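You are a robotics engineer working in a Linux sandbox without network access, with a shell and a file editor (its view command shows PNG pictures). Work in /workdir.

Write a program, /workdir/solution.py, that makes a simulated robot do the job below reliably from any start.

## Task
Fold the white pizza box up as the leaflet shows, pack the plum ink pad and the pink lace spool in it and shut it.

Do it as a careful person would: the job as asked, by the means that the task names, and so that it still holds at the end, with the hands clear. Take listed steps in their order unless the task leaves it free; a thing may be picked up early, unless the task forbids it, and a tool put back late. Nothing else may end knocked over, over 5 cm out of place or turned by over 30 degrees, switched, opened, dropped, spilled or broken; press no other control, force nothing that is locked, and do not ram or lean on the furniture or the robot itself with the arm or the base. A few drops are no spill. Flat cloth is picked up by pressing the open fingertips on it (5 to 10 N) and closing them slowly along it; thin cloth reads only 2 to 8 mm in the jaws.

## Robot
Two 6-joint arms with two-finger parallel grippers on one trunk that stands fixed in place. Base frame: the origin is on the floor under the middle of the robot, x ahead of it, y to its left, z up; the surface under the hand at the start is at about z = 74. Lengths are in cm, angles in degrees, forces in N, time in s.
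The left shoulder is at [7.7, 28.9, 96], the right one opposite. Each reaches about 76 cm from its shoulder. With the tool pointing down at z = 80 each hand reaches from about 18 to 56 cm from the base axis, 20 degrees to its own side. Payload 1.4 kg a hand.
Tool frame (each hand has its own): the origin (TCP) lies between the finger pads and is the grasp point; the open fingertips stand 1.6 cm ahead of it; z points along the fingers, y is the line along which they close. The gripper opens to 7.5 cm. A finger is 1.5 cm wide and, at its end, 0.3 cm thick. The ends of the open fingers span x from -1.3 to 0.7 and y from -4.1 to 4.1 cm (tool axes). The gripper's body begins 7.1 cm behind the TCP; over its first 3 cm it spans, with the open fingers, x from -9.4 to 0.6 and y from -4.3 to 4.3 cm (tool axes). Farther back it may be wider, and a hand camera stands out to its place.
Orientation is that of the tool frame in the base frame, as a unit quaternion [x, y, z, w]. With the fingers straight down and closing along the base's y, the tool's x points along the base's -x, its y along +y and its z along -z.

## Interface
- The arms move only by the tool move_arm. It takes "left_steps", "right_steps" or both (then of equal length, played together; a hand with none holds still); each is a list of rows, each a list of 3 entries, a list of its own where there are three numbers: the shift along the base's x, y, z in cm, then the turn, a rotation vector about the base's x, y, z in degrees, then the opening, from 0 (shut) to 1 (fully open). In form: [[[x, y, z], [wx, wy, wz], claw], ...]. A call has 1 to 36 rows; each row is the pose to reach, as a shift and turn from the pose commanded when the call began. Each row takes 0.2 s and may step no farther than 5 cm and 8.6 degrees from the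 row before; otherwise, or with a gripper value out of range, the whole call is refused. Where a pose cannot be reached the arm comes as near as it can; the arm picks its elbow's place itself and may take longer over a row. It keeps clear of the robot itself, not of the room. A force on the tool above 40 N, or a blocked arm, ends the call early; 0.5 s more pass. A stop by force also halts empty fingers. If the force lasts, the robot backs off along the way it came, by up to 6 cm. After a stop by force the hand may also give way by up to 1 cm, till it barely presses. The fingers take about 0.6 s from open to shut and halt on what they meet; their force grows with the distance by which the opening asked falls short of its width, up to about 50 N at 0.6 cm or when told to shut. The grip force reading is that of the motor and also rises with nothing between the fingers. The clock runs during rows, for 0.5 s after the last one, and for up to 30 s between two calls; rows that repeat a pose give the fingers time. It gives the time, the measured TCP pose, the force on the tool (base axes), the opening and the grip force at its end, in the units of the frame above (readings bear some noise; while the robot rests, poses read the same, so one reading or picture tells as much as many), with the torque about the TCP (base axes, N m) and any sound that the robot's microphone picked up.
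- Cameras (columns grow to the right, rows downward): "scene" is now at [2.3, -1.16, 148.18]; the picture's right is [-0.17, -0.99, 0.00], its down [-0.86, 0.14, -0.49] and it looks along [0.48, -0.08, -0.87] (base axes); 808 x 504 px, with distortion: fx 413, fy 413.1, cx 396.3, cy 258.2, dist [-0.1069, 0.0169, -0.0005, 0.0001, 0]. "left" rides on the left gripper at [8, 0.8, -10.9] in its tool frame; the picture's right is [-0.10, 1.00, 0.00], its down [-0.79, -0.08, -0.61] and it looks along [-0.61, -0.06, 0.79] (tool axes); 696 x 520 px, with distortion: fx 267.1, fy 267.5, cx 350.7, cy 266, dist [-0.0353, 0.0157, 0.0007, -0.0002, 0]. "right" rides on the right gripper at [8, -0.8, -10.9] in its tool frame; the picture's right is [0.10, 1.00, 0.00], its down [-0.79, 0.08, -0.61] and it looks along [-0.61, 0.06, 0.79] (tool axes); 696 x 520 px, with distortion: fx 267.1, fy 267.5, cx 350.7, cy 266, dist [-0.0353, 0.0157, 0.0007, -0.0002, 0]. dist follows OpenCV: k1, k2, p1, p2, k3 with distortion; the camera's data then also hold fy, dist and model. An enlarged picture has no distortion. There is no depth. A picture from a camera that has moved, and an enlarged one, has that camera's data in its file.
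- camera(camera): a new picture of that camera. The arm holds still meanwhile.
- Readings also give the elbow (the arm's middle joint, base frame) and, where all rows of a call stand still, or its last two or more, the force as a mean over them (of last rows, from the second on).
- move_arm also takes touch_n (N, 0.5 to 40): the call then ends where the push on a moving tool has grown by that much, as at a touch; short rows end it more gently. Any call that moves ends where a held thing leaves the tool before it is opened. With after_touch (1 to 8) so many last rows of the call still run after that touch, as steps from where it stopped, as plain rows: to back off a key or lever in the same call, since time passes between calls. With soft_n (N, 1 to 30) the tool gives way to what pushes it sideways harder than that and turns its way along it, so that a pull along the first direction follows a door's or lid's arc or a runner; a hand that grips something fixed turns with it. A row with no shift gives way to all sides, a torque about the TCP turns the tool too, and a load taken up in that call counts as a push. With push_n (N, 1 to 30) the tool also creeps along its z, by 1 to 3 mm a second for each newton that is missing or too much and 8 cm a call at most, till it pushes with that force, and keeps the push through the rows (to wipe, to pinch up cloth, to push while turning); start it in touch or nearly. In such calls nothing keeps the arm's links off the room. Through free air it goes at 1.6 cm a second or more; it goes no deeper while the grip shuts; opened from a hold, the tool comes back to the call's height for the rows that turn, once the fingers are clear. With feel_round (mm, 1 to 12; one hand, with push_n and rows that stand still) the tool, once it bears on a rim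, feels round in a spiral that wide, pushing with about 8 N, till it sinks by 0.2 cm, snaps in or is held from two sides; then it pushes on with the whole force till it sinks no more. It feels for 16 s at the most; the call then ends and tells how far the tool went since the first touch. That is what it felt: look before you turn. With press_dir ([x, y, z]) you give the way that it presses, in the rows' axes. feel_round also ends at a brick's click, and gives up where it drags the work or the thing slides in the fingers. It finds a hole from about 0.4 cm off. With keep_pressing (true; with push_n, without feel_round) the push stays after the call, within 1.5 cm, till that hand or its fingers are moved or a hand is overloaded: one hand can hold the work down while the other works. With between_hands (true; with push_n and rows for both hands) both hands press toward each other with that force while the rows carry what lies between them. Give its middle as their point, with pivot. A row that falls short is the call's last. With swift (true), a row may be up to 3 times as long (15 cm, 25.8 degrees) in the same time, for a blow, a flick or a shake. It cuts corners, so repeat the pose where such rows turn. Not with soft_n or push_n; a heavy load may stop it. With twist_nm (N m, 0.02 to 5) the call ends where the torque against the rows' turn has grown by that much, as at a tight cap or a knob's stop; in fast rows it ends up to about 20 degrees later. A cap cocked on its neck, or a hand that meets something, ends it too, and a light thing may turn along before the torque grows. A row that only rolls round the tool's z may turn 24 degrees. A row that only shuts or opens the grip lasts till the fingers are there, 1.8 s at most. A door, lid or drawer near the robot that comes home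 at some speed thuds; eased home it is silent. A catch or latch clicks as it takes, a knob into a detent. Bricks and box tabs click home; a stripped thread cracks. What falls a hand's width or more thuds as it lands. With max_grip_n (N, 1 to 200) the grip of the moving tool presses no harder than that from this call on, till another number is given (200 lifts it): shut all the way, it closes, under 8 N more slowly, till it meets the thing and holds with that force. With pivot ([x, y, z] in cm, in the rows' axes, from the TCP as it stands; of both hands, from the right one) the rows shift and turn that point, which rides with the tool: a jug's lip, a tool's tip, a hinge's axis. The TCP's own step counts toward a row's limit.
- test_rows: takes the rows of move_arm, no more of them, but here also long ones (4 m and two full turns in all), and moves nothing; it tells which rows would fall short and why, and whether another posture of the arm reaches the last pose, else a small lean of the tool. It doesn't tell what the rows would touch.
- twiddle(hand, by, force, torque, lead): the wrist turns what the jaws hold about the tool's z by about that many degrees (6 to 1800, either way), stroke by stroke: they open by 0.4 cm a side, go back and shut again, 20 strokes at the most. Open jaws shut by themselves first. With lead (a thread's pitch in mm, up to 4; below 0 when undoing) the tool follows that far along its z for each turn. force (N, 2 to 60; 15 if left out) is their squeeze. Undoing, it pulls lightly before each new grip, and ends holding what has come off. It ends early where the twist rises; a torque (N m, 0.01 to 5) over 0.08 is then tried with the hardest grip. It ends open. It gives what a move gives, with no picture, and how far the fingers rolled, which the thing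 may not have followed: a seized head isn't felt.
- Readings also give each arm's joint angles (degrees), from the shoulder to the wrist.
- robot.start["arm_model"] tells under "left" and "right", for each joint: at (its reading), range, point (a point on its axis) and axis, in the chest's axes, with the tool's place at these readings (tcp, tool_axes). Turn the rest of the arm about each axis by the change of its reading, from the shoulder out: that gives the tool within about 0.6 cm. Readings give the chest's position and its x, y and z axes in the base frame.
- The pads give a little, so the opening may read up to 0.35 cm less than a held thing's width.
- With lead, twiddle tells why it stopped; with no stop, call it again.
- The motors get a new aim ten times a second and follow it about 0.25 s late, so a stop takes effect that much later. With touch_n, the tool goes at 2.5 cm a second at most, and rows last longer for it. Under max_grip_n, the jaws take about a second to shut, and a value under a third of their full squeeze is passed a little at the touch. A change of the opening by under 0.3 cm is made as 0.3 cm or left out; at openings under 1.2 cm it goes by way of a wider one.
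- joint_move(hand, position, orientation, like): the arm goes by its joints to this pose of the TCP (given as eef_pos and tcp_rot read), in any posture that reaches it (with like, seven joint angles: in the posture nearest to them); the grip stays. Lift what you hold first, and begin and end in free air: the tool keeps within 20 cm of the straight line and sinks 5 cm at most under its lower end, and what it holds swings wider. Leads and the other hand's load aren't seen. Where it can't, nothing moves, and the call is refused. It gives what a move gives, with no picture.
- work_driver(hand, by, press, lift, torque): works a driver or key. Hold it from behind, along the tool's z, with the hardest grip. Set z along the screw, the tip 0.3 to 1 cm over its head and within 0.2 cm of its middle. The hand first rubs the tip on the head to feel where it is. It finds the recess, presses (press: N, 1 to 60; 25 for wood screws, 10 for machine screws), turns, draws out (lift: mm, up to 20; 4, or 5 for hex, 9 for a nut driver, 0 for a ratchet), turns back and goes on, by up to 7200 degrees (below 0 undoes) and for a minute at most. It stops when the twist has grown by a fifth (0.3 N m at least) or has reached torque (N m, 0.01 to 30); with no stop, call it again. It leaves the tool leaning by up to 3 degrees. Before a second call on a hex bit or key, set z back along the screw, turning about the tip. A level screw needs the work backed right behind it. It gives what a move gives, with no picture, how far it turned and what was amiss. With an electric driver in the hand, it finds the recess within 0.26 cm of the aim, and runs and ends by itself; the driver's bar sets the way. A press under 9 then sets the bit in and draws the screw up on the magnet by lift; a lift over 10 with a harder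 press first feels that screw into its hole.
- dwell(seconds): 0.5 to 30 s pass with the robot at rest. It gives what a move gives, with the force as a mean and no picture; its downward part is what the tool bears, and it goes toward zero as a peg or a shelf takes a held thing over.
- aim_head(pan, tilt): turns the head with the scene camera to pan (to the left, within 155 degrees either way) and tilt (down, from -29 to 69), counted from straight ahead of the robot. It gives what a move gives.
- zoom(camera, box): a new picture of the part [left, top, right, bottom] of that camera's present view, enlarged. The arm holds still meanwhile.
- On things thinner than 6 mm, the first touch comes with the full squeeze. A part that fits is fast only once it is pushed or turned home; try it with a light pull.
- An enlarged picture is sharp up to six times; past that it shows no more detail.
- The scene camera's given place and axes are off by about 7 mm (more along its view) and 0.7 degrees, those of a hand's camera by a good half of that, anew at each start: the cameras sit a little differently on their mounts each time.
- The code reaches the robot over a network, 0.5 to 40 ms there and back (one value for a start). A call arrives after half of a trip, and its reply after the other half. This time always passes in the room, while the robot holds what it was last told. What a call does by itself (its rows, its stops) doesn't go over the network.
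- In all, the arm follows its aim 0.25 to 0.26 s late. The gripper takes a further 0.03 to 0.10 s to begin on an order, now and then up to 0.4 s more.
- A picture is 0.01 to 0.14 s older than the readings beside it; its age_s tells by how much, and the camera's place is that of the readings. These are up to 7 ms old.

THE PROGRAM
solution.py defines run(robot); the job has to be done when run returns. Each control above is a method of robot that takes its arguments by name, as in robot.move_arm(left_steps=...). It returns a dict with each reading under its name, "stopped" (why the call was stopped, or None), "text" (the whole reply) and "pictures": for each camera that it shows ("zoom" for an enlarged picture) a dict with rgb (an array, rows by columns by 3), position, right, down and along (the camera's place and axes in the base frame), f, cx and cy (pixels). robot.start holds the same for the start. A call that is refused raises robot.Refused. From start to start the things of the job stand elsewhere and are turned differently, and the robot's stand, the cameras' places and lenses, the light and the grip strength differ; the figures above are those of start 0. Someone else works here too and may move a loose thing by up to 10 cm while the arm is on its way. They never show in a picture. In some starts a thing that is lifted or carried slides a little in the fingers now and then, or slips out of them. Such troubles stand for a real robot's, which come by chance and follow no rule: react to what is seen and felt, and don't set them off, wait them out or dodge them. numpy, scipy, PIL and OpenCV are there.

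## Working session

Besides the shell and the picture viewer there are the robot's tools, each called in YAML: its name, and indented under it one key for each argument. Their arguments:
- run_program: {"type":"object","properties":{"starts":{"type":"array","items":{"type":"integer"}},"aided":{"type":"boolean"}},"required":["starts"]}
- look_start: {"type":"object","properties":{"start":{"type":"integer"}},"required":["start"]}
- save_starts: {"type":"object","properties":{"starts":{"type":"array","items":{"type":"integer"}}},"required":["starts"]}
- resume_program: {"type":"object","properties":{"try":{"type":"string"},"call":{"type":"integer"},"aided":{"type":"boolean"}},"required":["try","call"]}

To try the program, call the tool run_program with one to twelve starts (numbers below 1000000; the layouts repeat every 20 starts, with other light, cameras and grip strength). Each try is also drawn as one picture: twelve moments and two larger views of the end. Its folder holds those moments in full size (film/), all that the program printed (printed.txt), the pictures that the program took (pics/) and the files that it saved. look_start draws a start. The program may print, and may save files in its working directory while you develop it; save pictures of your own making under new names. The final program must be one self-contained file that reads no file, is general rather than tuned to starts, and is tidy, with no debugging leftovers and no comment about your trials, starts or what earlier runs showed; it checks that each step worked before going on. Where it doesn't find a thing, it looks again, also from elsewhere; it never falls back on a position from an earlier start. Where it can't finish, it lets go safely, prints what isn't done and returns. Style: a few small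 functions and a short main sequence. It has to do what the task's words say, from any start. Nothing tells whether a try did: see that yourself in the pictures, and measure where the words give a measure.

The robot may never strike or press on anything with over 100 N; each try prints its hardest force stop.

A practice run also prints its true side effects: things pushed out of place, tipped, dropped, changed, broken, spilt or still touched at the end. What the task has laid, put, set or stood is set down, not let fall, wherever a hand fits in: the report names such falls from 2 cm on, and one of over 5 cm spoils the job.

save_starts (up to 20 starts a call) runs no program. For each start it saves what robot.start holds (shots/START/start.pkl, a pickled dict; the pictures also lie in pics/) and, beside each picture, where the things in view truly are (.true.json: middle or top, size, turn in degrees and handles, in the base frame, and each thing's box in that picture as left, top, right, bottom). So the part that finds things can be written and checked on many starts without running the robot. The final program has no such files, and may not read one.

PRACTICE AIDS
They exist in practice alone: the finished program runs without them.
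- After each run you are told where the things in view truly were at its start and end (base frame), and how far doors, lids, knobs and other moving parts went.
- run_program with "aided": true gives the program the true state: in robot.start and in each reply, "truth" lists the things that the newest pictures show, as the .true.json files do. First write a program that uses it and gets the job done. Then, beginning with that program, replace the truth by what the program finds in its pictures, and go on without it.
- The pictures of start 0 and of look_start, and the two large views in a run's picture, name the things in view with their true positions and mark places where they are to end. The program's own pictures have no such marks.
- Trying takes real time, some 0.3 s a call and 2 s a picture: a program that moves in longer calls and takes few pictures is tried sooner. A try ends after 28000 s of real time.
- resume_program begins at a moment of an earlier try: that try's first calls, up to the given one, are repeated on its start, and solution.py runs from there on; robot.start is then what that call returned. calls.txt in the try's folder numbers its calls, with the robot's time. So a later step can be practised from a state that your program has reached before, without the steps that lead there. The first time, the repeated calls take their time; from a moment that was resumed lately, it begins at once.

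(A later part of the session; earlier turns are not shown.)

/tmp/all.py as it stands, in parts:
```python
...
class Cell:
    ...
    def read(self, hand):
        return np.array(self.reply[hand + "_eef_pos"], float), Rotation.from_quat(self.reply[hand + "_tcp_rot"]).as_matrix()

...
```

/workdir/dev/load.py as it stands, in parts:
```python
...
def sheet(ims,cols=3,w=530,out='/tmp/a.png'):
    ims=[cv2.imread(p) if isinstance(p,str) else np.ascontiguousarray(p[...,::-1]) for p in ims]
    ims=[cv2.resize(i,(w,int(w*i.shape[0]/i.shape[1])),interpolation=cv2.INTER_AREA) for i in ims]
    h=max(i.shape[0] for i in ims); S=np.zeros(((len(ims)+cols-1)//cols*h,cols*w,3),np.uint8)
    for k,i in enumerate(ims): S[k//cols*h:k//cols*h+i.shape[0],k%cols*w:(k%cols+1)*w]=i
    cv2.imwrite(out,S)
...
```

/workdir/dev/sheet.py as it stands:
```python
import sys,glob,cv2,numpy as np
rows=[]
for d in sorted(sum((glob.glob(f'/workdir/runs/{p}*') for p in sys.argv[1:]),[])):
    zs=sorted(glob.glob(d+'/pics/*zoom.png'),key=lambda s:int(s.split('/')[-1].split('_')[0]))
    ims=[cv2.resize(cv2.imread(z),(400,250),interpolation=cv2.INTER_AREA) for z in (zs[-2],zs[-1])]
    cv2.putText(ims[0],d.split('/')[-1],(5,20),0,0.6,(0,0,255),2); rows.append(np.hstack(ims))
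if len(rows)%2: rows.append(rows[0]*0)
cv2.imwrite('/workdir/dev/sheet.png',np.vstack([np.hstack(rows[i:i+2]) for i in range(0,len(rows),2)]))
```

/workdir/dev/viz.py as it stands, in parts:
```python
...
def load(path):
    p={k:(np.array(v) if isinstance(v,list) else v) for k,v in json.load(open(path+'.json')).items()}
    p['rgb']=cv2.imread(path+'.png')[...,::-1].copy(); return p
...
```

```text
truly, at the start (base frame, cm): white pizza box middle [42.5, -7.5, 74.1], turned -163.0 degrees; plum ink pad middle [46.6, 20.8, 74.8], turned -114.0 degrees; white pizza box inside top [42.6, -7.7, 74.3], turned -163.0 degrees; pink lace spool middle [49.4, -49.7, 74.9], turned -99.0 degrees; pink t-shirt middle [66.5, 40.7, 76.2], its own corners (two of the hem, then the upper outer ends) [[68.8, 35.6, 74.3], [65.9, 41.1, 74.2], [72.7, 43.9, 74.1], [55.0, 36.3, 74.1]], the middle of its top edge [63.0, 45.2, 74.2], 22% lying open; white pizza box right lid wing middle [38.8, -29.9, 74.1], turned to 0.0 degrees (shut 90.0, open 0.0); white pizza box lid flap middle [51.0, -35.7, 74.1], turned to 0.0 degrees (shut 90.0, open 0.0); white pizza box lid middle [48.3, -26.8, 74.1], turned to 0.0 degrees (shut 90.0, open 0.0); white pizza box right back ear middle [34.9, -20.5, 74.1], turned to 0.0 degrees (shut 90.0, open 0.0); white pizza box inner wall middle [38.0, 7.6, 74.1], turned to 0.0 degrees (shut 90.0, open 0.0)
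truly, at the end (base frame, cm): white pizza box middle [44.3, 6.2, 74.1], turned -177.0 degrees; plum ink pad middle [46.9, 8.5, 75.1], turned -87.0 degrees; white pizza box wall top middle [43.9, 13.7, 79.0], turned to 90.5 degrees (shut 90.0, open 0.0); white pizza box front wall middle [43.9, 14.1, 76.6], turned to 89.5 degrees (shut 90.0, open 0.0); white pizza box inner wall middle [43.9, 13.4, 76.6], turned to 90.1 degrees (shut 90.0, open 0.0); white pizza box lid flap middle [43.9, 13.0, 76.3], turned to 83.1 degrees (shut 90.0, open 0.0); pink t-shirt middle [66.5, 40.7, 76.2], its own corners (two of the hem, then the upper outer ends) [[68.8, 35.6, 74.3], [65.9, 41.1, 74.2], [72.7, 43.9, 74.1], [55.0, 36.3, 74.1]], the middle of its top edge [63.0, 45.2, 74.2], 22% lying open; white pizza box right side middle [35.7, 5.7, 76.6], turned to 91.5 degrees (shut 90.0, open 0.0); white pizza box right lid wing middle [36.2, 5.2, 76.8], turned to 91.5 degrees (shut 90.0, open 0.0); white pizza box lid middle [44.3, 5.4, 78.6], turned to 95.0 degrees (shut 90.0, open 0.0)
truly, parts that move: white pizza box right lid wing turns from 90 (shut) to 0 (open) degrees: 0 at the start, 0 to 154.7 on the way, 91.5 at the end; white pizza box lid flap turns from 90 (shut) to 0 (open) degrees: 0 at the start, -8.2 to 104 on the way, 83.1 at the end; white pizza box lid turns from 90 (shut) to 0 (open) degrees: 0 at the start, -1.2 to 95 on the way, 95 at the end; white pizza box right back ear turns from 90 (shut) to 0 (open) degrees: 0 at the start, -66.8 to 152.4 on the way, 90.1 at the end; white pizza box inner wall turns from 90 (shut) to 0 (open) degrees: 0 at the start, 0 to 108.8 on the way, 90.1 at the end; white pizza box back wall turns from 90 (shut) to 0 (open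) degrees: -0 at the start, -1.9 to 90.6 on the way, 87.5 at the end; white pizza box right side turns from 90 (shut) to 0 (open) degrees: 0 at the start, 0 to 157.1 on the way, 91.5 at the end; white pizza box left lid wing turns from 90 (shut) to 0 (open) degrees: 0 at the start, 0 to 153.4 on the way, 90.8 at the end

start 7018: the program ran to its end; ended at 1215 s after 469 calls; force stops 0; side effects: none; picture: runs/136_start7018/film.png
truly, at the start (base frame, cm): white pizza box middle [35.9, 5.8, 74.1], turned 157.0 degrees; plum ink pad middle [40.7, 32.2, 74.8], turned -90.0 degrees; white pizza box inside top [35.9, 5.7, 74.3], turned 157.0 degrees; pink lace spool middle [37.0, -37.9, 74.9], turned -86.0 degrees; white pizza box front wall middle [39.9, 15.4, 74.1], turned to -0.0 degrees (shut 90.0, open 0.0); white pizza box wall top middle [40.9, 17.9, 74.1], turned to -0.0 degrees (shut 90.0, open 0.0); white pizza box right front ear middle [29.8, 19.8, 74.1], turned to -0.0 degrees (shut 90.0, open 0.0); white pizza box inner wall middle [42.0, 20.4, 74.1], turned to 0.0 degrees (shut 90.0, open 0.0); white pizza box right side middle [25.7, 10.1, 74.1], turned to 0.0 degrees (shut 90.0, open 0.0); white pizza box left front ear middle [50.2, 11.3, 74.1], turned to -0.0 degrees (shut 90.0, open 0.0); white pizza box lid middle [28.2, -12.8, 74.1], turned to -0.0 degrees (shut 90.0, open 0.0); white pizza box right lid wing middle [18.8, -9.2, 74.1], turned to 0.0 degrees (shut 90.0, open 0.0); white pizza box back wall middle [32.0, -3.7, 74.1], turned to -0.0 degrees (shut 90.0, open 0.0); white pizza box left side middle [46.1, 1.6, 74.1], turned to 0.0 degrees (shut 90.0, open 0.0); white pizza box right back ear middle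 [21.8, 0.6, 74.1], turned to 0.0 degrees (shut 90.0, open 0.0); white pizza box lid flap middle [24.6, -21.4, 74.1], turned to 0.0 degrees (shut 90.0, open 0.0)
truly, at the end (base frame, cm): white pizza box middle [43.7, 5.2, 74.1], turned -180.0 degrees; plum ink pad middle [46.2, 7.2, 75.1], turned 90.0 degrees; pink t-shirt middle [56.5, 50.7, 76.2], its own corners (two of the hem, then the upper outer ends) [[58.8, 45.7, 74.3], [55.9, 51.1, 74.2], [62.7, 54.0, 74.1], [45.0, 46.3, 74.1]], the middle of its top edge [53.0, 55.3, 74.2], 22% lying open; white pizza box wall top middle [43.7, 12.8, 79.0], turned to 86.1 degrees (shut 90.0, open 0.0); white pizza box front wall middle [43.7, 13.1, 76.6], turned to 89.4 degrees (shut 90.0, open 0.0); white pizza box inner wall middle [43.7, 12.4, 76.6], turned to 93.0 degrees (shut 90.0, open 0.0); white pizza box lid flap middle [43.7, 11.9, 76.6], turned to 85.5 degrees (shut 90.0, open 0.0); white pizza box right side middle [35.1, 5.2, 76.6], turned to 91.3 degrees (shut 90.0, open 0.0); white pizza box right lid wing middle [35.5, 4.7, 76.9], turned to 91.8 degrees (shut 90.0, open 0.0); white pizza box lid middle [43.7, 4.5, 78.7], turned to 94.2 degrees (shut 90.0, open 0.0)
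truly, parts that move: white pizza box front wall turns from 90 (shut) to 0 (open) degrees: -0 at the start, -0.6 to 91.4 on the way, 89.4 at the end; white pizza box wall top turns from 90 (shut) to 0 (open) degrees: -0 at the start, -0.1 to 87.7 on the way, 86.1 at the end; white pizza box right front ear turns from 90 (shut) to 0 (open) degrees: -0 at the start, -70.1 to 152.6 on the way, 89.6 at the end; white pizza box inner wall turns from 90 (shut) to 0 (open) degrees: 0 at the start, 0 to 110.4 on the way, 93 at the end; white pizza box right side turns from 90 (shut) to 0 (open) degrees: 0 at the start, 0 to 158.2 on the way, 91.3 at the end; white pizza box left front ear turns from 90 (shut) to 0 (open) degrees: -0 at the start, -74.2 to 152.8 on the way, 89.6 at the end; white pizza box lid turns from 90 (shut) to 0 (open) degrees: -0 at the start, -1.6 to 94.2 on the way, 94.2 at the end; white pizza box right lid wing turns from 90 (shut) to 0 (open) degrees: 0 at the start, 0 to 154 on the way, 91.8 at the end

start 7019: the program ran to its end; ended at 1123 s after 437 calls; force stops 0; side effects: none; picture: runs/136_start7019/film.png
truly, at the start (base frame, cm): white pizza box middle [35.8, -14.7, 74.1], turned 164.0 degrees; plum ink pad middle [44.8, 18.7, 74.8], turned -110.0 degrees; white pizza box inside top [35.8, -14.9, 74.3], turned 164.0 degrees; pink lace spool middle [45.4, -48.9, 74.9], turned -109.0 degrees; white pizza box back wall middle [33.0, -24.6, 74.1], turned to -0.0 degrees (shut 90.0, open 0.0); white pizza box lid middle [30.3, -34.1, 74.1], turned to -0.0 degrees (shut 90.0, open 0.0); white pizza box left lid wing middle [39.8, -37.1, 74.1], turned to 0.0 degrees (shut 90.0, open 0.0); white pizza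 box left back ear middle [43.6, -27.6, 74.1], turned to 0.0 degrees (shut 90.0, open 0.0); white pizza box lid flap middle [27.7, -43.0, 74.1], turned to 0.0 degrees (shut 90.0, open 0.0); white pizza box right lid wing middle [20.5, -31.6, 74.1], turned to 0.0 degrees (shut 90.0, open 0.0); white pizza box left side middle [46.4, -17.8, 74.1], turned to -0.0 degrees (shut 90.0, open 0.0); white pizza box right back ear middle [22.4, -21.5, 74.1], turned to 0.0 degrees (shut 90.0, open 0.0); white pizza box right side middle [25.2, -11.7, 74.1], turned to -0.0 degrees (shut 90.0, open 0.0); white pizza box front wall middle [38.6, -4.8, 74.1], turned to -0.0 degrees (shut 90.0, open 0.0); white pizza box left front ear middle [49.3, -7.7, 74.1], turned to -0.0 degrees (shut 90.0, open 0.0); white pizza box wall top middle [39.4, -2.1, 74.1], turned to -0.0 degrees (shut 90.0, open 0.0)
truly, at the end (base frame, cm): white pizza box middle [43.1, 4.1, 74.1], turned -179.0 degrees; plum ink pad middle [45.6, 6.4, 75.1], turned -89.0 degrees; white pizza box wall top middle [43.0, 11.7, 79.0], turned to 89.2 degrees (shut 90.0, open 0.0); white pizza box front wall middle [43.0, 12.1, 76.6], turned to 89.4 degrees (shut 90.0, open 0.0); pink t-shirt middle [61.5, 40.7, 76.2], its own corners (two of the hem, then the upper outer ends) [[63.8, 35.6, 74.3], [60.9, 41.1, 74.2], [67.7, 43.9, 74.1], [50.0, 36.3, 74.1]], the middle of its top edge [58.0, 45.2, 74.2], 22% lying open; white pizza box inner wall middle [43.0, 11.4, 76.6], turned to 90.1 degrees (shut 90.0, open 0.0); white pizza box lid flap middle [43.0, 10.9, 76.3], turned to 84.5 degrees (shut 90.0, open 0.0); white pizza box right side middle [34.5, 4.1, 76.6], turned to 91.0 degrees (shut 90.0, open 0.0);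 white pizza box right lid wing middle [35.0, 3.6, 76.8], turned to 92.1 degrees (shut 90.0, open 0.0); white pizza box lid middle [43.1, 3.4, 78.6], turned to 95.0 degrees (shut 90.0, open 0.0)
truly, parts that move: white pizza box back wall turns from 90 (shut) to 0 (open) degrees: -0 at the start, -1.3 to 90.6 on the way, 87.5 at the end; white pizza box lid turns from 90 (shut) to 0 (open) degrees: -0 at the start, -1.2 to 95 on the way, 95 at the end; white pizza box left lid wing turns from 90 (shut) to 0 (open) degrees: 0 at the start, 0 to 153.8 on the way, 91.6 at the end; white pizza box left back ear turns from 90 (shut) to 0 (open) degrees: 0 at the start, -70.8 to 152 on the way, 90.1 at the end; white pizza box lid flap turns from 90 (shut) to 0 (open) degrees: 0 at the start, -5.9 to 110 on the way, 84.5 at the end; white pizza box right lid wing turns from 90 (shut) to 0 (open) degrees: 0 at the start, 0 to 154.7 on the way, 92.1 at the end; white pizza box left side turns from 90 (shut) to 0 (open) degrees: -0 at the start, -0 to 158.4 on the way, 91.3 at the end; white pizza box right back ear turns from 90 (shut) to 0 (open) degrees: 0 at the start, -47.5 to 152.3 on the way, 90.1 at the end

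start 7004: the program ran to its end; ended at 1111 s after 439 calls; force stops 0; side effects: none; picture: runs/136_start7004/film.png
truly, at the start (base frame, cm): white pizza box middle [42.4, -6.3, 74.1], turned -180.0 degrees; plum ink pad middle [50.5, 22.3, 74.8], turned -97.0 degrees; white pizza box inside top [42.4, -6.5, 74.3], turned -180.0 degrees; pink lace spool middle [53.0, -41.4, 74.9], turned -101.0 degrees; white pizza box right front ear middle [31.3, 4.1, 74.1], turned to -0.0 degrees (shut 90.0, open 0.0); white pizza box right side middle [31.4, -6.3, 74.1], turned to 0.0 degrees (shut 90.0, open 0.0); white pizza box front wall middle [42.4, 4.0, 74.1], turned to -0.0 degrees (shut 90.0, open 0.0); white pizza box wall top middle [42.4, 6.7, 74.1], turned to -0.0 degrees (shut 90.0, open 0.0); white pizza box inner wall middle [42.4, 9.4, 74.1], turned to 0.0 degrees (shut 90.0, open 0.0); white pizza box lid flap middle [42.5, -35.8, 74.1], turned to 0.0 degrees (shut 90.0, open 0.0); white pizza box right back ear middle [31.4, -16.6, 74.1], turned to 0.0 degrees (shut 90.0, open 0.0); white pizza box back wall middle [42.4, -16.7, 74.1], turned to -0.0 degrees (shut 90.0, open 0.0); white pizza box right lid wing middle [32.4, -26.8, 74.1], turned to 0.0 degrees (shut 90.0, open 0.0); white pizza box left front ear middle [53.5, 4.2, 74.1], turned to -0.0 degrees (shut 90.0, open 0.0); white pizza box left side middle [53.5, -6.3, 74.1], turned to 0.0 degrees (shut 90.0, open 0.0); white pizza box lid middle [42.5, -26.5, 74.1], turned to 0.0 degrees (shut 90.0, open 0.0)
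truly, at the end (base frame, cm): white pizza box middle [44.9, 6.3, 74.1], turned -174.0 degrees; plum ink pad middle [47.2, 8.9, 75.1], turned -84.0 degrees; white pizza box wall top middle [44.1, 13.9, 79.0], turned to 89.0 degrees (shut 90.0, open 0.0); white pizza box front wall middle [44.1, 14.2, 76.6], turned to 89.5 degrees (shut 90.0, open 0.0); white pizza box inner wall middle [44.2, 13.6, 76.6], turned to 91.5 degrees (shut 90.0, open 0.0); white pizza box lid flap middle [44.2, 13.1, 76.3], turned to 83.1 degrees (shut 90.0, open 0.0); pink t-shirt middle [66.5, 45.7, 76.2], its own corners (two of the hem, then the upper outer ends) [[68.8, 40.6, 74.3], [65.9, 46.1, 74.2], [72.7, 48.9, 74.1], [55.0, 41.3, 74.1]], the middle of its top edge [63.0, 50.2, 74.2], 22% lying open; white pizza box right side middle [36.3, 5.5, 76.6], turned to 90.1 degrees (shut 90.0, open 0.0); white pizza box right lid wing middle [36.9, 5.0, 76.8], turned to 91.8 degrees (shut 90.0, open 0.0); white pizza box lid middle [45.0, 5.6, 78.6], turned to 95.0 degrees (shut 90.0, open 0.0); white pizza box right back ear middle [39.7, -1.8, 76.5], turned to 89.4 degrees (shut 90.0, open 0.0)
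truly, parts that move: white pizza box right front ear turns from 90 (shut) to 0 (open) degrees: -0 at the start, -68.4 to 152.5 on the way, 89.6 at the end; white pizza box right side turns from 90 (shut) to 0 (open) degrees: 0 at the start, 0 to 157.6 on the way, 90.1 at the end; white pizza box front wall turns from 90 (shut) to 0 (open) degrees: -0 at the start, -0.6 to 91.5 on the way, 89.5 at the end; white pizza box wall top turns from 90 (shut) to 0 (open) degrees: -0 at the start, -0.1 to 94 on the way, 89 at the end; white pizza box inner wall turns from 90 (shut) to 0 (open) degrees: 0 at the start, 0 to 107.7 on the way, 91.5 at the end; white pizza box lid flap turns from 90 (shut) to 0 (open) degrees: 0 at the start, -8.8 to 103.1 on the way, 83.1 at the end; white pizza box right back ear turns from 90 (shut) to 0 (open) degrees: 0 at the start, -68.3 to 151.9 on the way, 89.4 at the end; white pizza box back wall turns from 90 (shut) to 0 (open) degrees: -0 at the start, -1.5 to 90.6 on the way, 87.5 at the end

start 7001: the program ran to its end; ended at 1345 s after 533 calls; force stops 0; side effects: none; picture: runs/136_start7001/film.png
truly, at the start (base frame, cm): white pizza box middle [31.8, -0.9, 74.1], turned -158.0 degrees; plum ink pad middle [32.3, 28.0, 74.8], turned -97.0 degrees; white pizza box inside top [31.9, -1.1, 74.3], turned -158.0 degrees; pink lace spool middle [35.2, -39.3, 74.9], turned -55.0 degrees; white pizza box wall top middle [27.0, 11.2, 74.1], turned to -0.0 degrees (shut 90.0, open 0.0); white pizza box inner wall middle [25.9, 13.7, 74.1], turned to 0.0 degrees (shut 90.0, open 0.0); white pizza box front wall middle [28.0, 8.6, 74.1], turned to -0.0 degrees (shut 90.0, open 0.0); white pizza box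 lid middle [39.3, -19.6, 74.1], turned to 0.0 degrees (shut 90.0, open 0.0); white pizza box right lid wing middle [30.1, -23.7, 74.1], turned to 0.0 degrees (shut 90.0, open 0.0); white pizza box left front ear middle [38.2, 12.9, 74.1], turned to -0.0 degrees (shut 90.0, open 0.0); white pizza box lid flap middle [42.8, -28.3, 74.1], turned to 0.0 degrees (shut 90.0, open 0.0); white pizza box back wall middle [35.7, -10.5, 74.1], turned to -0.0 degrees (shut 90.0, open 0.0); white pizza box right back ear middle [25.4, -14.6, 74.1], turned to 0.0 degrees (shut 90.0, open 0.0); white pizza box left side middle [42.1, 3.2, 74.1], turned to 0.0 degrees (shut 90.0, open 0.0); white pizza box left lid wing middle [48.7, -16.2, 74.1], turned to 0.0 degrees (shut 90.0, open 0.0); white pizza box right front ear middle [17.6, 4.7, 74.1], turned to -0.0 degrees (shut 90.0, open 0.0)
truly, at the end (base frame, cm): white pizza box middle [38.9, 2.8, 74.1], turned -175.0 degrees; plum ink pad middle [41.3, 5.2, 75.1], turned -84.0 degrees; white pizza box inside top [38.9, 2.6, 74.3], turned -175.0 degrees; pink t-shirt middle [51.5, 45.7, 76.2], its own corners (two of the hem, then the upper outer ends) [[53.8, 40.6, 74.3], [50.9, 46.1, 74.2], [57.7, 48.9, 74.1], [40.0, 41.3, 74.1]], the middle of its top edge [48.0, 50.2, 74.2], 22% lying open; white pizza box wall top middle [38.1, 10.4, 79.0], turned to 86.8 degrees (shut 90.0, open 0.0); white pizza box front wall middle [38.1, 10.7, 76.6], turned to 89.4 degrees (shut 90.0, open 0.0); white pizza box inner wall middle [38.2, 10.0, 76.6], turned to 92.3 degrees (shut 90.0, open 0.0); white pizza box lid flap middle [38.2, 9.5, 76.4], turned to 84.8 degrees (shut 90.0, open 0.0); white pizza box back wall middle [39.6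, -5.2, 76.6], turned to 87.5 degrees (shut 90.0, open 0.0); white pizza box lid middle [38.9, 2.1, 78.6], turned to 94.9 degrees (shut 90.0, open 0.0); white pizza box right side middle [30.3, 2.0, 76.6], turned to 91.4 degrees (shut 90.0, open 0.0)
truly, parts that move: white pizza box wall top turns from 90 (shut) to 0 (open) degrees: -0 at the start, -0.1 to 89.5 on the way, 86.8 at the end; white pizza box inner wall turns from 90 (shut) to 0 (open) degrees: 0 at the start, 0 to 109 on the way, 92.3 at the end; white pizza box front wall turns from 90 (shut) to 0 (open) degrees: -0 at the start, -0.8 to 91.4 on the way, 89.4 at the end; white pizza box lid turns from 90 (shut) to 0 (open) degrees: 0 at the start, -0.5 to 94.9 on the way, 94.9 at the end; white pizza box right lid wing turns from 90 (shut) to 0 (open) degrees: 0 at the start, 0 to 155.3 on the way, 92.5 at the end; white pizza box left front ear turns from 90 (shut) to 0 (open) degrees: -0 at the start, -71.6 to 152.3 on the way, 89.6 at the end; white pizza box lid flap turns from 90 (shut) to 0 (open) degrees: 0 at the start, -8.5 to 109.4 on the way, 84.8 at the end; white pizza box back wall turns from 90 (shut) to 0 (open) degrees: -0 at the start, -1.4 to 90.6 on the way, 87.5 at the end
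Broke off an attempt to stand the near side up: out of reach, approached as far as the arm can: row 25 (row 25: the arm would meet the robot's body; short by 0.4 cm and 0.0 degrees)

start 7016: the program ran to its end; ended at 1393 s after 544 calls; force stops 1, the hardest at 40 N; side effects: none; picture: runs/136_start7016/film.png
truly, at the start (base frame, cm): white pizza box middle [27.5, 3.5, 74.1], turned 169.0 degrees; plum ink pad middle [36.3, 30.7, 74.8], turned -66.0 degrees; white pizza box inside top [27.5, 3.4, 74.3], turned 169.0 degrees; pink lace spool middle [35.5, -39.2, 74.9], turned -123.0 degrees; white pizza box front wall middle [29.5, 13.7, 74.1], turned to -0.0 degrees (shut 90.0, open 0.0); white pizza box wall top middle [30.1, 16.4, 74.1], turned to -0.0 degrees (shut 90.0, open 0.0); white pizza box inner wall middle [30.6, 19.0, 74.1], turned to 0.0 degrees (shut 90.0, open 0.0); white pizza box left front ear middle [40.4, 11.7, 74.1], turned to -0.0 degrees (shut 90.0, open 0.0); white pizza box right front ear middle [18.7, 16.0, 74.1], turned to -0.0 degrees (shut 90.0, open 0.0); white pizza box left side middle [38.4, 1.4, 74.1], turned to 0.0 degrees (shut 90.0, open 0.0); white pizza box right side middle [16.7, 5.7, 74.1], turned to 0.0 degrees (shut 90.0, open 0.0); white pizza box back wall middle [25.5, -6.6, 74.1], turned to -0.0 degrees (shut 90.0, open 0.0); white pizza box left back ear middle [36.4, -8.7, 74.1], turned to 0.0 degrees (shut 90.0, open 0.0); white pizza box right back ear middle [14.7, -4.4, 74.1], turned to 0.0 degrees (shut 90.0, open 0.0); white pizza box lid flap middle [21.8, -25.4, 74.1], turned to 0.0 degrees (shut 90.0, open 0.0); white pizza box lid middle [23.6, -16.2, 74.1], turned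 to -0.0 degrees (shut 90.0, open 0.0)
truly, at the end (base frame, cm): white pizza box middle [40.5, 7.0, 74.1], turned 179.0 degrees; plum ink pad middle [43.1, 9.2, 75.1], turned -92.0 degrees; white pizza box inside top [40.5, 6.9, 74.3], turned 179.0 degrees; pink t-shirt middle [51.5, 50.7, 76.2], its own corners (two of the hem, then the upper outer ends) [[53.8, 45.7, 74.3], [50.9, 51.1, 74.2], [57.7, 54.0, 74.1], [40.0, 46.3, 74.1]], the middle of its top edge [48.0, 55.3, 74.2], 22% lying open; white pizza box wall top middle [40.7, 14.6, 79.0], turned to 84.7 degrees (shut 90.0, open 0.0); white pizza box front wall middle [40.7, 15.0, 76.6], turned to 89.4 degrees (shut 90.0, open 0.0); white pizza box inner wall middle [40.6, 14.2, 76.6], turned to 94.4 degrees (shut 90.0, open 0.0); white pizza box lid flap middle [40.6, 13.8, 76.3], turned to 84.7 degrees (shut 90.0, open 0.0); white pizza box right side middle [31.9, 7.2, 76.6], turned to 91.3 degrees (shut 90.0, open 0.0); white pizza box right lid wing middle [32.3, 6.8, 76.8], turned to 92.3 degrees (shut 90.0, open 0.0); white pizza box lid middle [40.4, 6.3, 78.6], turned to 95.0 degrees (shut 90.0, open 0.0); white pizza box left side middle [49.1, 6.8, 76.6], turned to 91.3 degrees (shut 90.0, open 0.0); white pizza box left lid wing middle [48.6, 6.3, 76.8], turned to 91.6 degrees (shut 90.0, open 0.0)
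truly, parts that move: white pizza box front wall turns from 90 (shut) to 0 (open) degrees: -0 at the start, -1.1 to 91.4 on the way, 89.4 at the end; white pizza box wall top turns from 90 (shut) to 0 (open) degrees: -0 at the start, -0.1 to 90.6 on the way, 84.7 at the end; white pizza box inner wall turns from 90 (shut) to 0 (open) degrees: 0 at the start, 0 to 110.1 on the way, 94.4 at the end; white pizza box left front ear turns from 90 (shut) to 0 (open) degrees: -0 at the start, -74.3 to 152.5 on the way, 89.6 at the end; white pizza box right front ear turns from 90 (shut) to 0 (open) degrees: -0 at the start, -71.4 to 152.7 on the way, 89.6 at the end; white pizza box left side turns from 90 (shut) to 0 (open) degrees: 0 at the start, 0 to 159.5 on the way, 91.3 at the end; white pizza box right side turns from 90 (shut) to 0 (open) degrees: 0 at the start, 0 to 158.6 on the way, 91.3 at the end; white pizza box back wall turns from 90 (shut) to 0 (open) degrees: -0 at the start, -2 to 90.6 on the way, 87.6 at the end
Broke off an attempt to shut the lid: stopped in row 5 (right hand): the force on the tool passed its limit at 40 N (the readings are from after the stop); the commanded pose is now the measured one
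Broke off an attempt to shut the lid: out of reach, approached as far as the arm can: row 26 (row 26: joint 6 at its end (1 is at the shoulder); short by 1.3 cm and 6.0 degrees)
Broke off an attempt to shut the lid: out of reach, approached as far as the arm can: row 26 (row 26: joint 6 at its end (1 is at the shoulder); short by 1.3 cm and 5.0 degrees)
Broke off an attempt to shut the lid: out of reach, approached as far as the arm can: row 26 (row 26: joint 6 at its end (1 is at the shoulder); short by 1.3 cm and 5.0 degrees)
Broke off an attempt to shut the lid: out of reach, approached as far as the arm can: row 26 (row 26: joint 6 at its end (1 is at the shoulder); short by 1.4 cm and 6.0 degrees)
Broke off an attempt to shut the lid: out of reach, approached as far as the arm can: row 26 (row 26: joint 6 at its end (1 is at the shoulder); short by 1.2 cm and 5.0 degrees)
Broke off an attempt to shut the lid: out of reach, approached as far as the arm can: row 26 (row 26: joint 6 at its end (1 is at the shoulder); short by 1.3 cm and 5.0 degrees)
Not done: shut the lid, and what comes after it.
```

```bash
cd /workdir && cat > /tmp/v.py <<'E'
exec(open('/workdir/dev/load.py').read())
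d='/workdir/runs/136_start7016/'
fs=sorted(glob.glob(d+'pics/*zoom.png'))
print([f[-12:-9] for f in fs[-30:]])
sheet(fs[-24:-12],cols=4,w=400)
E
python3 /tmp/v.py; tail -95 runs/136_start7016/calls.txt | tr '\n' ';'
```

```text
['462', '471', '474', '482', '485', '493', '496', '499', '500', '511', '512', '513', '514', '515', '526', '527', '528', '529', '530', '533', '537', '540', '542', '559', '567', '574', '581', '589', '596', '603']
450 1140.6 s move_arm;451 1142.8 s move_arm;452 1146.1 s move_arm;453 1146.1 s zoom;454 1149.5 s zoom;455 1149.6 s zoom;456 1152.4 s zoom;457 1153.0 s zoom;458 1156.2 s move_arm;459 1156.2 s camera;460 1158.3 s move_arm;461 1161.8 s move_arm;462 1169.8 s move_arm;463 1172.2 s move_arm;464 1173.5 s move_arm;465 1174.8 s move_arm;466 1178.4 s move_arm;467 1182.7 s move_arm;468 1182.7 s zoom;469 1186.1 s zoom;470 1186.2 s zoom;471 1186.4 s zoom;472 1190.0 s zoom;473 1197.9 s move_arm;474 1198.0 s zoom;475 1202.1 s move_arm;476 1202.8 s move_arm;477 1204.4 s move_arm;478 1204.4 s zoom;479 1210.0 s move_arm;480 1213.0 s move_arm;481 1213.0 s zoom;482 1217.5 s move_arm;483 1217.5 s zoom;484 1222.6 s move_arm;485 1225.1 s move_arm;486 1227.1 s move_arm;487 1229.8 s move_arm;488 1230.7 s move_arm;489 1234.0 s move_arm;490 1236.0 s move_arm;491 1237.9 s move_arm;492 1240.2 s move_arm;493 1242.2 s move_arm;494 1245.5 s move_arm;495 1249.0 s move_arm;496 1249.8 s joint_move;497 1252.1 s move_arm;498 1254.2 s move_arm;499 1254.9 s joint_move;500 1254.9 s zoom;501 1268.9 s move_arm;502 1269.6 s move_arm;503 1270.4 s joint_move;504 1272.9 s move_arm;505 1278.2 s move_arm;506 1278.9 s joint_move;507 1278.9 s zoom;508 1290.4 s move_arm;509 1291.1 s move_arm;510 1291.8 s joint_move;511 1294.5 s move_arm;512 1299.9 s move_arm;513 1300.6 s joint_move;514 1300.6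 s zoom;515 1311.5 s move_arm;516 1312.2 s move_arm;517 1313.0 s joint_move;518 1315.5 s move_arm;519 1320.9 s move_arm;520 1321.6 s joint_move;521 1321.6 s zoom;522 1334.5 s move_arm;523 1335.3 s move_arm;524 1336.0 s joint_move;525 1338.5 s move_arm;526 1343.8 s move_arm;527 1344.5 s joint_move;528 1344.6 s zoom;529 1357.0 s move_arm;530 1357.7 s move_arm;531 1358.4 s joint_move;532 1360.9 s move_arm;533 1366.3 s move_arm;534 1367.0 s joint_move;535 1367.0 s zoom;536 1378.4 s move_arm;537 1379.1 s move_arm;538 1379.9 s joint_move;539 1382.4 s move_arm;540 1387.7 s move_arm;541 1388.4 s joint_move;542 1388.4 s zoom;543 1392.4 s move_arm;544 1393.1 s move_arm;
```

View /tmp/a.png

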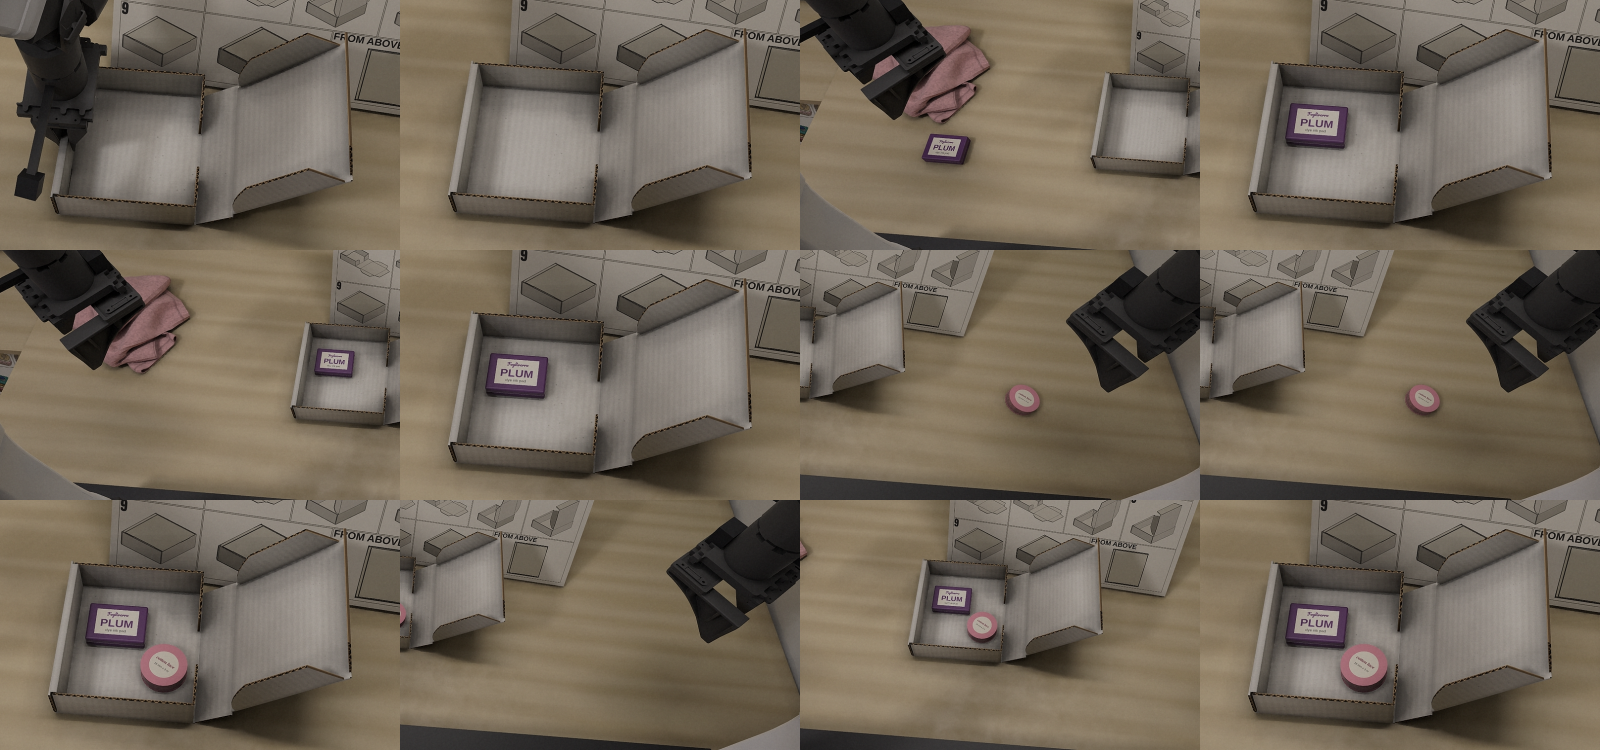

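```bash
cd /workdir && python3 dev/sheet.py 136 && cat src/g_main.py && sed -n '/^def shut/,$p' src/e_folding.py
```

```text
# ---------------------------------------------------------------- the job

Step = namedtuple("Step", "what act limits clicks", defaults=[0])


def tray_stages():
    """Steps in groups; within a group, a step that fails may call for an earlier one again."""
    for s in (-1, 1):
        yield [Step(f"crease the {SIDE[s]} side", partial(crease_side, s=s), {SIDE[s]: (7.5 + 1.5 * s, 125)})]
    for s, side in SIDE.items():
        yield [Step(f"bend the {side} side", partial(bend_side, s=s), {side: (22, 125)}),
               Step(f"stand the {side} side up", partial(raise_side, s=s), {side: (89.3, 105)})]
    for hand in HANDS:
        for s in SIDE:
            yield [Step(f"fold the {ear_name(s, hand)} in", partial(fold_ear, s=s, hand=hand), {ear_name(s, hand): (84, 110)})]
    yield [Step("lift the front", lift_front, {"front+inner": (8, 250)}),
           Step("raise the front wall", raise_front, {"front": (25, 125), "front+front+inner": (76, 400)}),
           Step("lock the inner wall", roll_front, {"front": (84, 96)}, clicks=1)]


WING_STEPS = [Step(f"fold the {SIDE[s]} wing in", partial(fold_wing, s=s), {SIDE[s] + " wing": (83, 110)}) for s in (-1, 1)]
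LID_STEPS = [Step("raise the back wall", raise_back, {"back": (20, 100), "back+lid": (30, 200)}), *WING_STEPS,
             Step("fold the flap in", fold_flap, {"flap": (50, 125)})]
SHUT = Step("shut the lid", shut, {"back": (78, 100), "back+lid": (175, 200)})


def back_off(cell, hand, aside):
    """Eases the hand, opens it a little and draws it back, so far aside from the other hand."""
    p, R = cell.model[hand].tool(joints(hand, *cell.read(hand)))
    here = Way(p + 0.2 * UP + aside * unit((p - cell.read(OTHER[hand])[0]) * [1, 1, 0]), R, cell.width(hand), TIP, np.zeros(3))
    loose = here._replace(opening=min(here.opening + 2, OPEN))
    back = cell.in_reach(hand, loose._replace(p=here.p - 7 * R[:, 2] + UP))
    raised = Way(*links(hand, joints(hand, *back[:2]) - [0, 14, 0, 0, 0, 0])[:2], *loose[2:])
    if math.dist(p, parked(hand).p) > 5:
        cell.go(hand, [here, loose, loose, loose, back] + [raised] * int(back.p[2] < TABLE + 17), cm=2)


def withdraw(cell):
    """Lets go of whatever the hands hold and takes them away, last the one that holds the box."""
    holder = cell.hold.hand if cell.hold else "left"
    for hand in (OTHER[holder], holder):
        for aside in (0, 3):
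            with suppress(Stopped):
                back_off(cell, hand, aside)
            with suppress(Stopped):
                cell.park(hand)
                break
    cell.hold = cell.pinch = None


def break_off(cell, what, why):
    print(f"Broke off an attempt to {what}: {why}")
    withdraw(cell)


def is_done(cell, step):
    return cell.clicks >= step.clicks and all(low <= sum(cell.angles[name] for name in names.split("+")) <= high
                                              for names, (low, high) in step.limits.items())


def make_room(cell, act, **options):
    """Brings the box to where the arms have room for an act."""
    for _ in range(4):
        place = Rehearsal(cell, act, **options).best_place()
        if abs((place - place_of(cell.box)) * [1, 1, 0.4]).max() < 1:
            return
        carry(cell, place)


def try_step(cell, step, attempt, refusals):
    """Makes one attempt at a step; returns why it was stopped, if it was."""
    act = partial(step.act, attempt=attempt)
    try:
        make_room(cell, act, refusals=refusals)
        act(cell)
        return ""
    except Stopped as why:
        break_off(cell, step.what, why)
        with suppress(Stopped):
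            cell.look(*dict.fromkeys("+".join(step.limits).split("+")))
        return str(why)


def achieve(cell, steps):
    """Works toward the last of these steps, always at the first one that is not seen to be done."""
    attempts, refusals = Counter(), ""
    while not is_done(cell, steps[-1]):
        step = next(step for step in steps if not is_done(cell, step))
        if attempts[step.what] == 7:
            raise Unfinished(step.what)
        refusals += try_step(cell, step, min(attempts[step.what], 3), refusals)
        attempts[step.what] += 1


def persist(cell, what, attempt):
    """Repeats an attempt till it says that it has worked."""
    for _ in range(5):
        try:
            if attempt():
                return
        except Stopped as why:
            break_off(cell, what, why)
    raise Unfinished(what)


def clear_away(cell, item):
    if SIGN[item.hand] * locate(cell, item)[1] > item.keep_off:
        return True
    put_aside(cell, item)
    return False


def stow(cell, item):
    if not cell.pinch:
        cell.look("back", "lid")
        if is_packed(cell, item, locate(cell, item)) and cell.in_hand is not item:    # what slipped in is set down anew
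            return True
    make_room(cell, try_packing, berth=8)
    release_wall(cell)
    pack(cell, item)
    return False


def prepare(cell):
    persist(cell, "find the flat box", partial(survey, cell))
    for hand in HANDS:
        persist(cell, f"measure the {hand} arm", partial(calibrate, cell, hand))
    for item in (PAD, SPOOL):
        persist(cell, f"move the {item.name} out of the way", partial(clear_away, cell, item))


def do_job(cell):
    for steps in (*tray_stages(), LID_STEPS):
        achieve(cell, steps)
    for item in (PAD, SPOOL, PAD):    # packing the second may have upset the first
        persist(cell, f"pack the {item.name}", partial(stow, cell, item))
    achieve(cell, [*WING_STEPS, SHUT])


def run(robot):
    cell = Cell(robot)
    try:
        prepare(cell)
        do_job(cell)
    except Unfinished as step:
        withdraw(cell)
        print(f"Not done: {step}, and what comes after it.")
def shut(cell, attempt):
    """The right hand swings back wall and lid over; the left backs the tray, then tucks the flap in."""
    def backing(push=0.0, v=8.04, w=4.3, opening=1.0):
        return before_front(cell, v, w, opening, 65, 1, (-push, 0), 0, 12)

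    def swinging(lid, push, down, back=90, out=0.0):
        """The upper fingertip on the lid and, where it can reach it, the lower one on the back wall."""
        (cb, nb), (c, n) = cs(back), cs(lid)
        tilt = math.degrees(math.acos(-(0.14 - 0.14 * c + 1.14 * n) / OPEN)) - lid + 90 - back
        lower = np.array([-7.9 - 3.66 * cb - 0.14 * nb, 0.14 + 3.66 * nb - 0.14 * cb])
        hinge, normal = outside_lid(back, lid, 0, 0.3)
        behind_wall = (lower + OPEN * np.array(cs(72)) - hinge) @ normal / normal[0] if tilt > 72 else 0
        return behind(cell, lower[0] - behind_wall - out, lower[1], min(tilt, 72), OPEN, (push, -down))

    def tucking(lid, flap, out=0.0, push=0.0):
        R, t = folded({"back": 90, "lid": lid, "flap": flap})["flap"]
        _, v, w = R @ (0, -np.interp(flap, (60, 107), (30.1, 30.4)), -0.2) + t
        return backing(push, v + out, max(w, 5.5), 0)

    def give_up(why, lid, **angles):
        cell.move({"left": [backing(v=11, w=9), before_front(cell, 14, 12, 1, 40, 1)],
                   "right": [swinging(lid, 0, 0), swinging(lid / 2, 0, 0), swinging(lid / 2, 0, 0, 50, 1), behind(cell, -32, 6, 72, OPEN)]}, cm=1.5)
        cell.angles.update(back=50, lid=0.7 * lid, **angles)
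        raise Stopped(why)

    release_wall(cell)
    back, lid, flap = min(cell.angles["back"], 80), np.clip(cell.angles["lid"], 2, 55), min(cell.angles["flap"], 65)
    cell.go("left", cell.swing("left", before_front(cell, 12, 9, 1, 40, 1, u=0, lean=12)))
    cell.make_sure()
    cell.go("right", cell.swing("right", behind(cell, -34, 12, 60, OPEN)))
    cell.move({"left": [backing(v=10, w=3.5), backing(v=8.2)],
               "right": [behind(cell, -32, 5, 72, OPEN), behind(cell, -25, 2.8, 72, OPEN), swinging(lid, 0, 0, back, 1)]}, cm=2)
    shares = np.linspace(0, 1, 7)
    cell.move({"left": [backing(2.5 * share) for share in shares],
               "right": [swinging(max(lid, 13 * share), 2.5 * share, 1.2 * share, back + share * (90 - back)) for share in shares]})
    cell.go("right", [swinging(angle, 3, 2.5) for angle in np.linspace(max(lid, 18), 56, 9)], cm=0.5, deg=4)
    if np.linalg.norm(cell.feel("right", TIP)[1]) > 15:
        give_up("a wing has caught on its side wall", 35, **{side + " wing": 80 for side in SIDE.values()})
    ajar = 65 - 3 * min(attempt, 2)
    cell.go("right", [swinging(angle, 3, 2.5) for angle in (ajar / 2 + 28, ajar)], cm=0.5, deg=4)
    cell.move({"left": [backing(2), backing(), backing(v=9, opening=0), backing(v=11, w=6, opening=0), tucking(65, flap, 3.5), tucking(65, flap, 1)],
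               "right": [swinging(ajar, 2, 3), swinging(ajar, 0, 3)]}, cm=1.2)
    cell.move({"left": [tucking(65, flap + (107 - flap) * share, push=5 * share) for share in shares],
               "right": [swinging(ajar, 5 * share, 2) for share in shares]})
    lids = (68, 71, 74, 76, 78, 79, 79)
    cell.move({"left": [tucking(angle, 107, push=4) for angle in lids], "right": [swinging(angle + (angle - 65) / 7, 4, 5) for angle in lids]})
    if cell.miss("left", tucking(79, 107)) > 1.5 or np.linalg.norm(cell.feel("right", TIP)[1]) > 19:
        give_up("the flap has caught on the front wall", 62)
    cell.move({"left": [backing(2, 6.9, 5.6, 0), backing(0, 7.6, 5.8, 0), backing(0, 10, 6.5, 0), before_front(cell, 14, 12, 1, 40, 1)],
               "right": [swinging(81, 1, 5), swinging(81, -1, 6), swinging(81, 0, 6)]}, cm=1.5)
    cell.go("right", [swinging(angle, 1, down) for angle, down in ((83, 7), (86, 8), (89, 10), (92, 12), (92, 14))], cm=0.5, deg=4)
    cell.wait(8)
    cell.go("right", [behind(cell, -8.2, 3.8, 8, OPEN, (0, -8)), behind(cell, -8.5, 4.2, 8, OPEN), behind(cell, -9.3, 5, 8, OPEN),
                      behind(cell, -22, 16, 30, OPEN)], cm=1)
    cell.park(*HANDS)
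    cell.wait(5)
    cell.look(back=88, lid=94, flap=85)
    if cell.angles["back"] < 70:    # it has sprung open, and was looked for too far from where it is
        cell.look(back=52, lid=54, flap=55)
```

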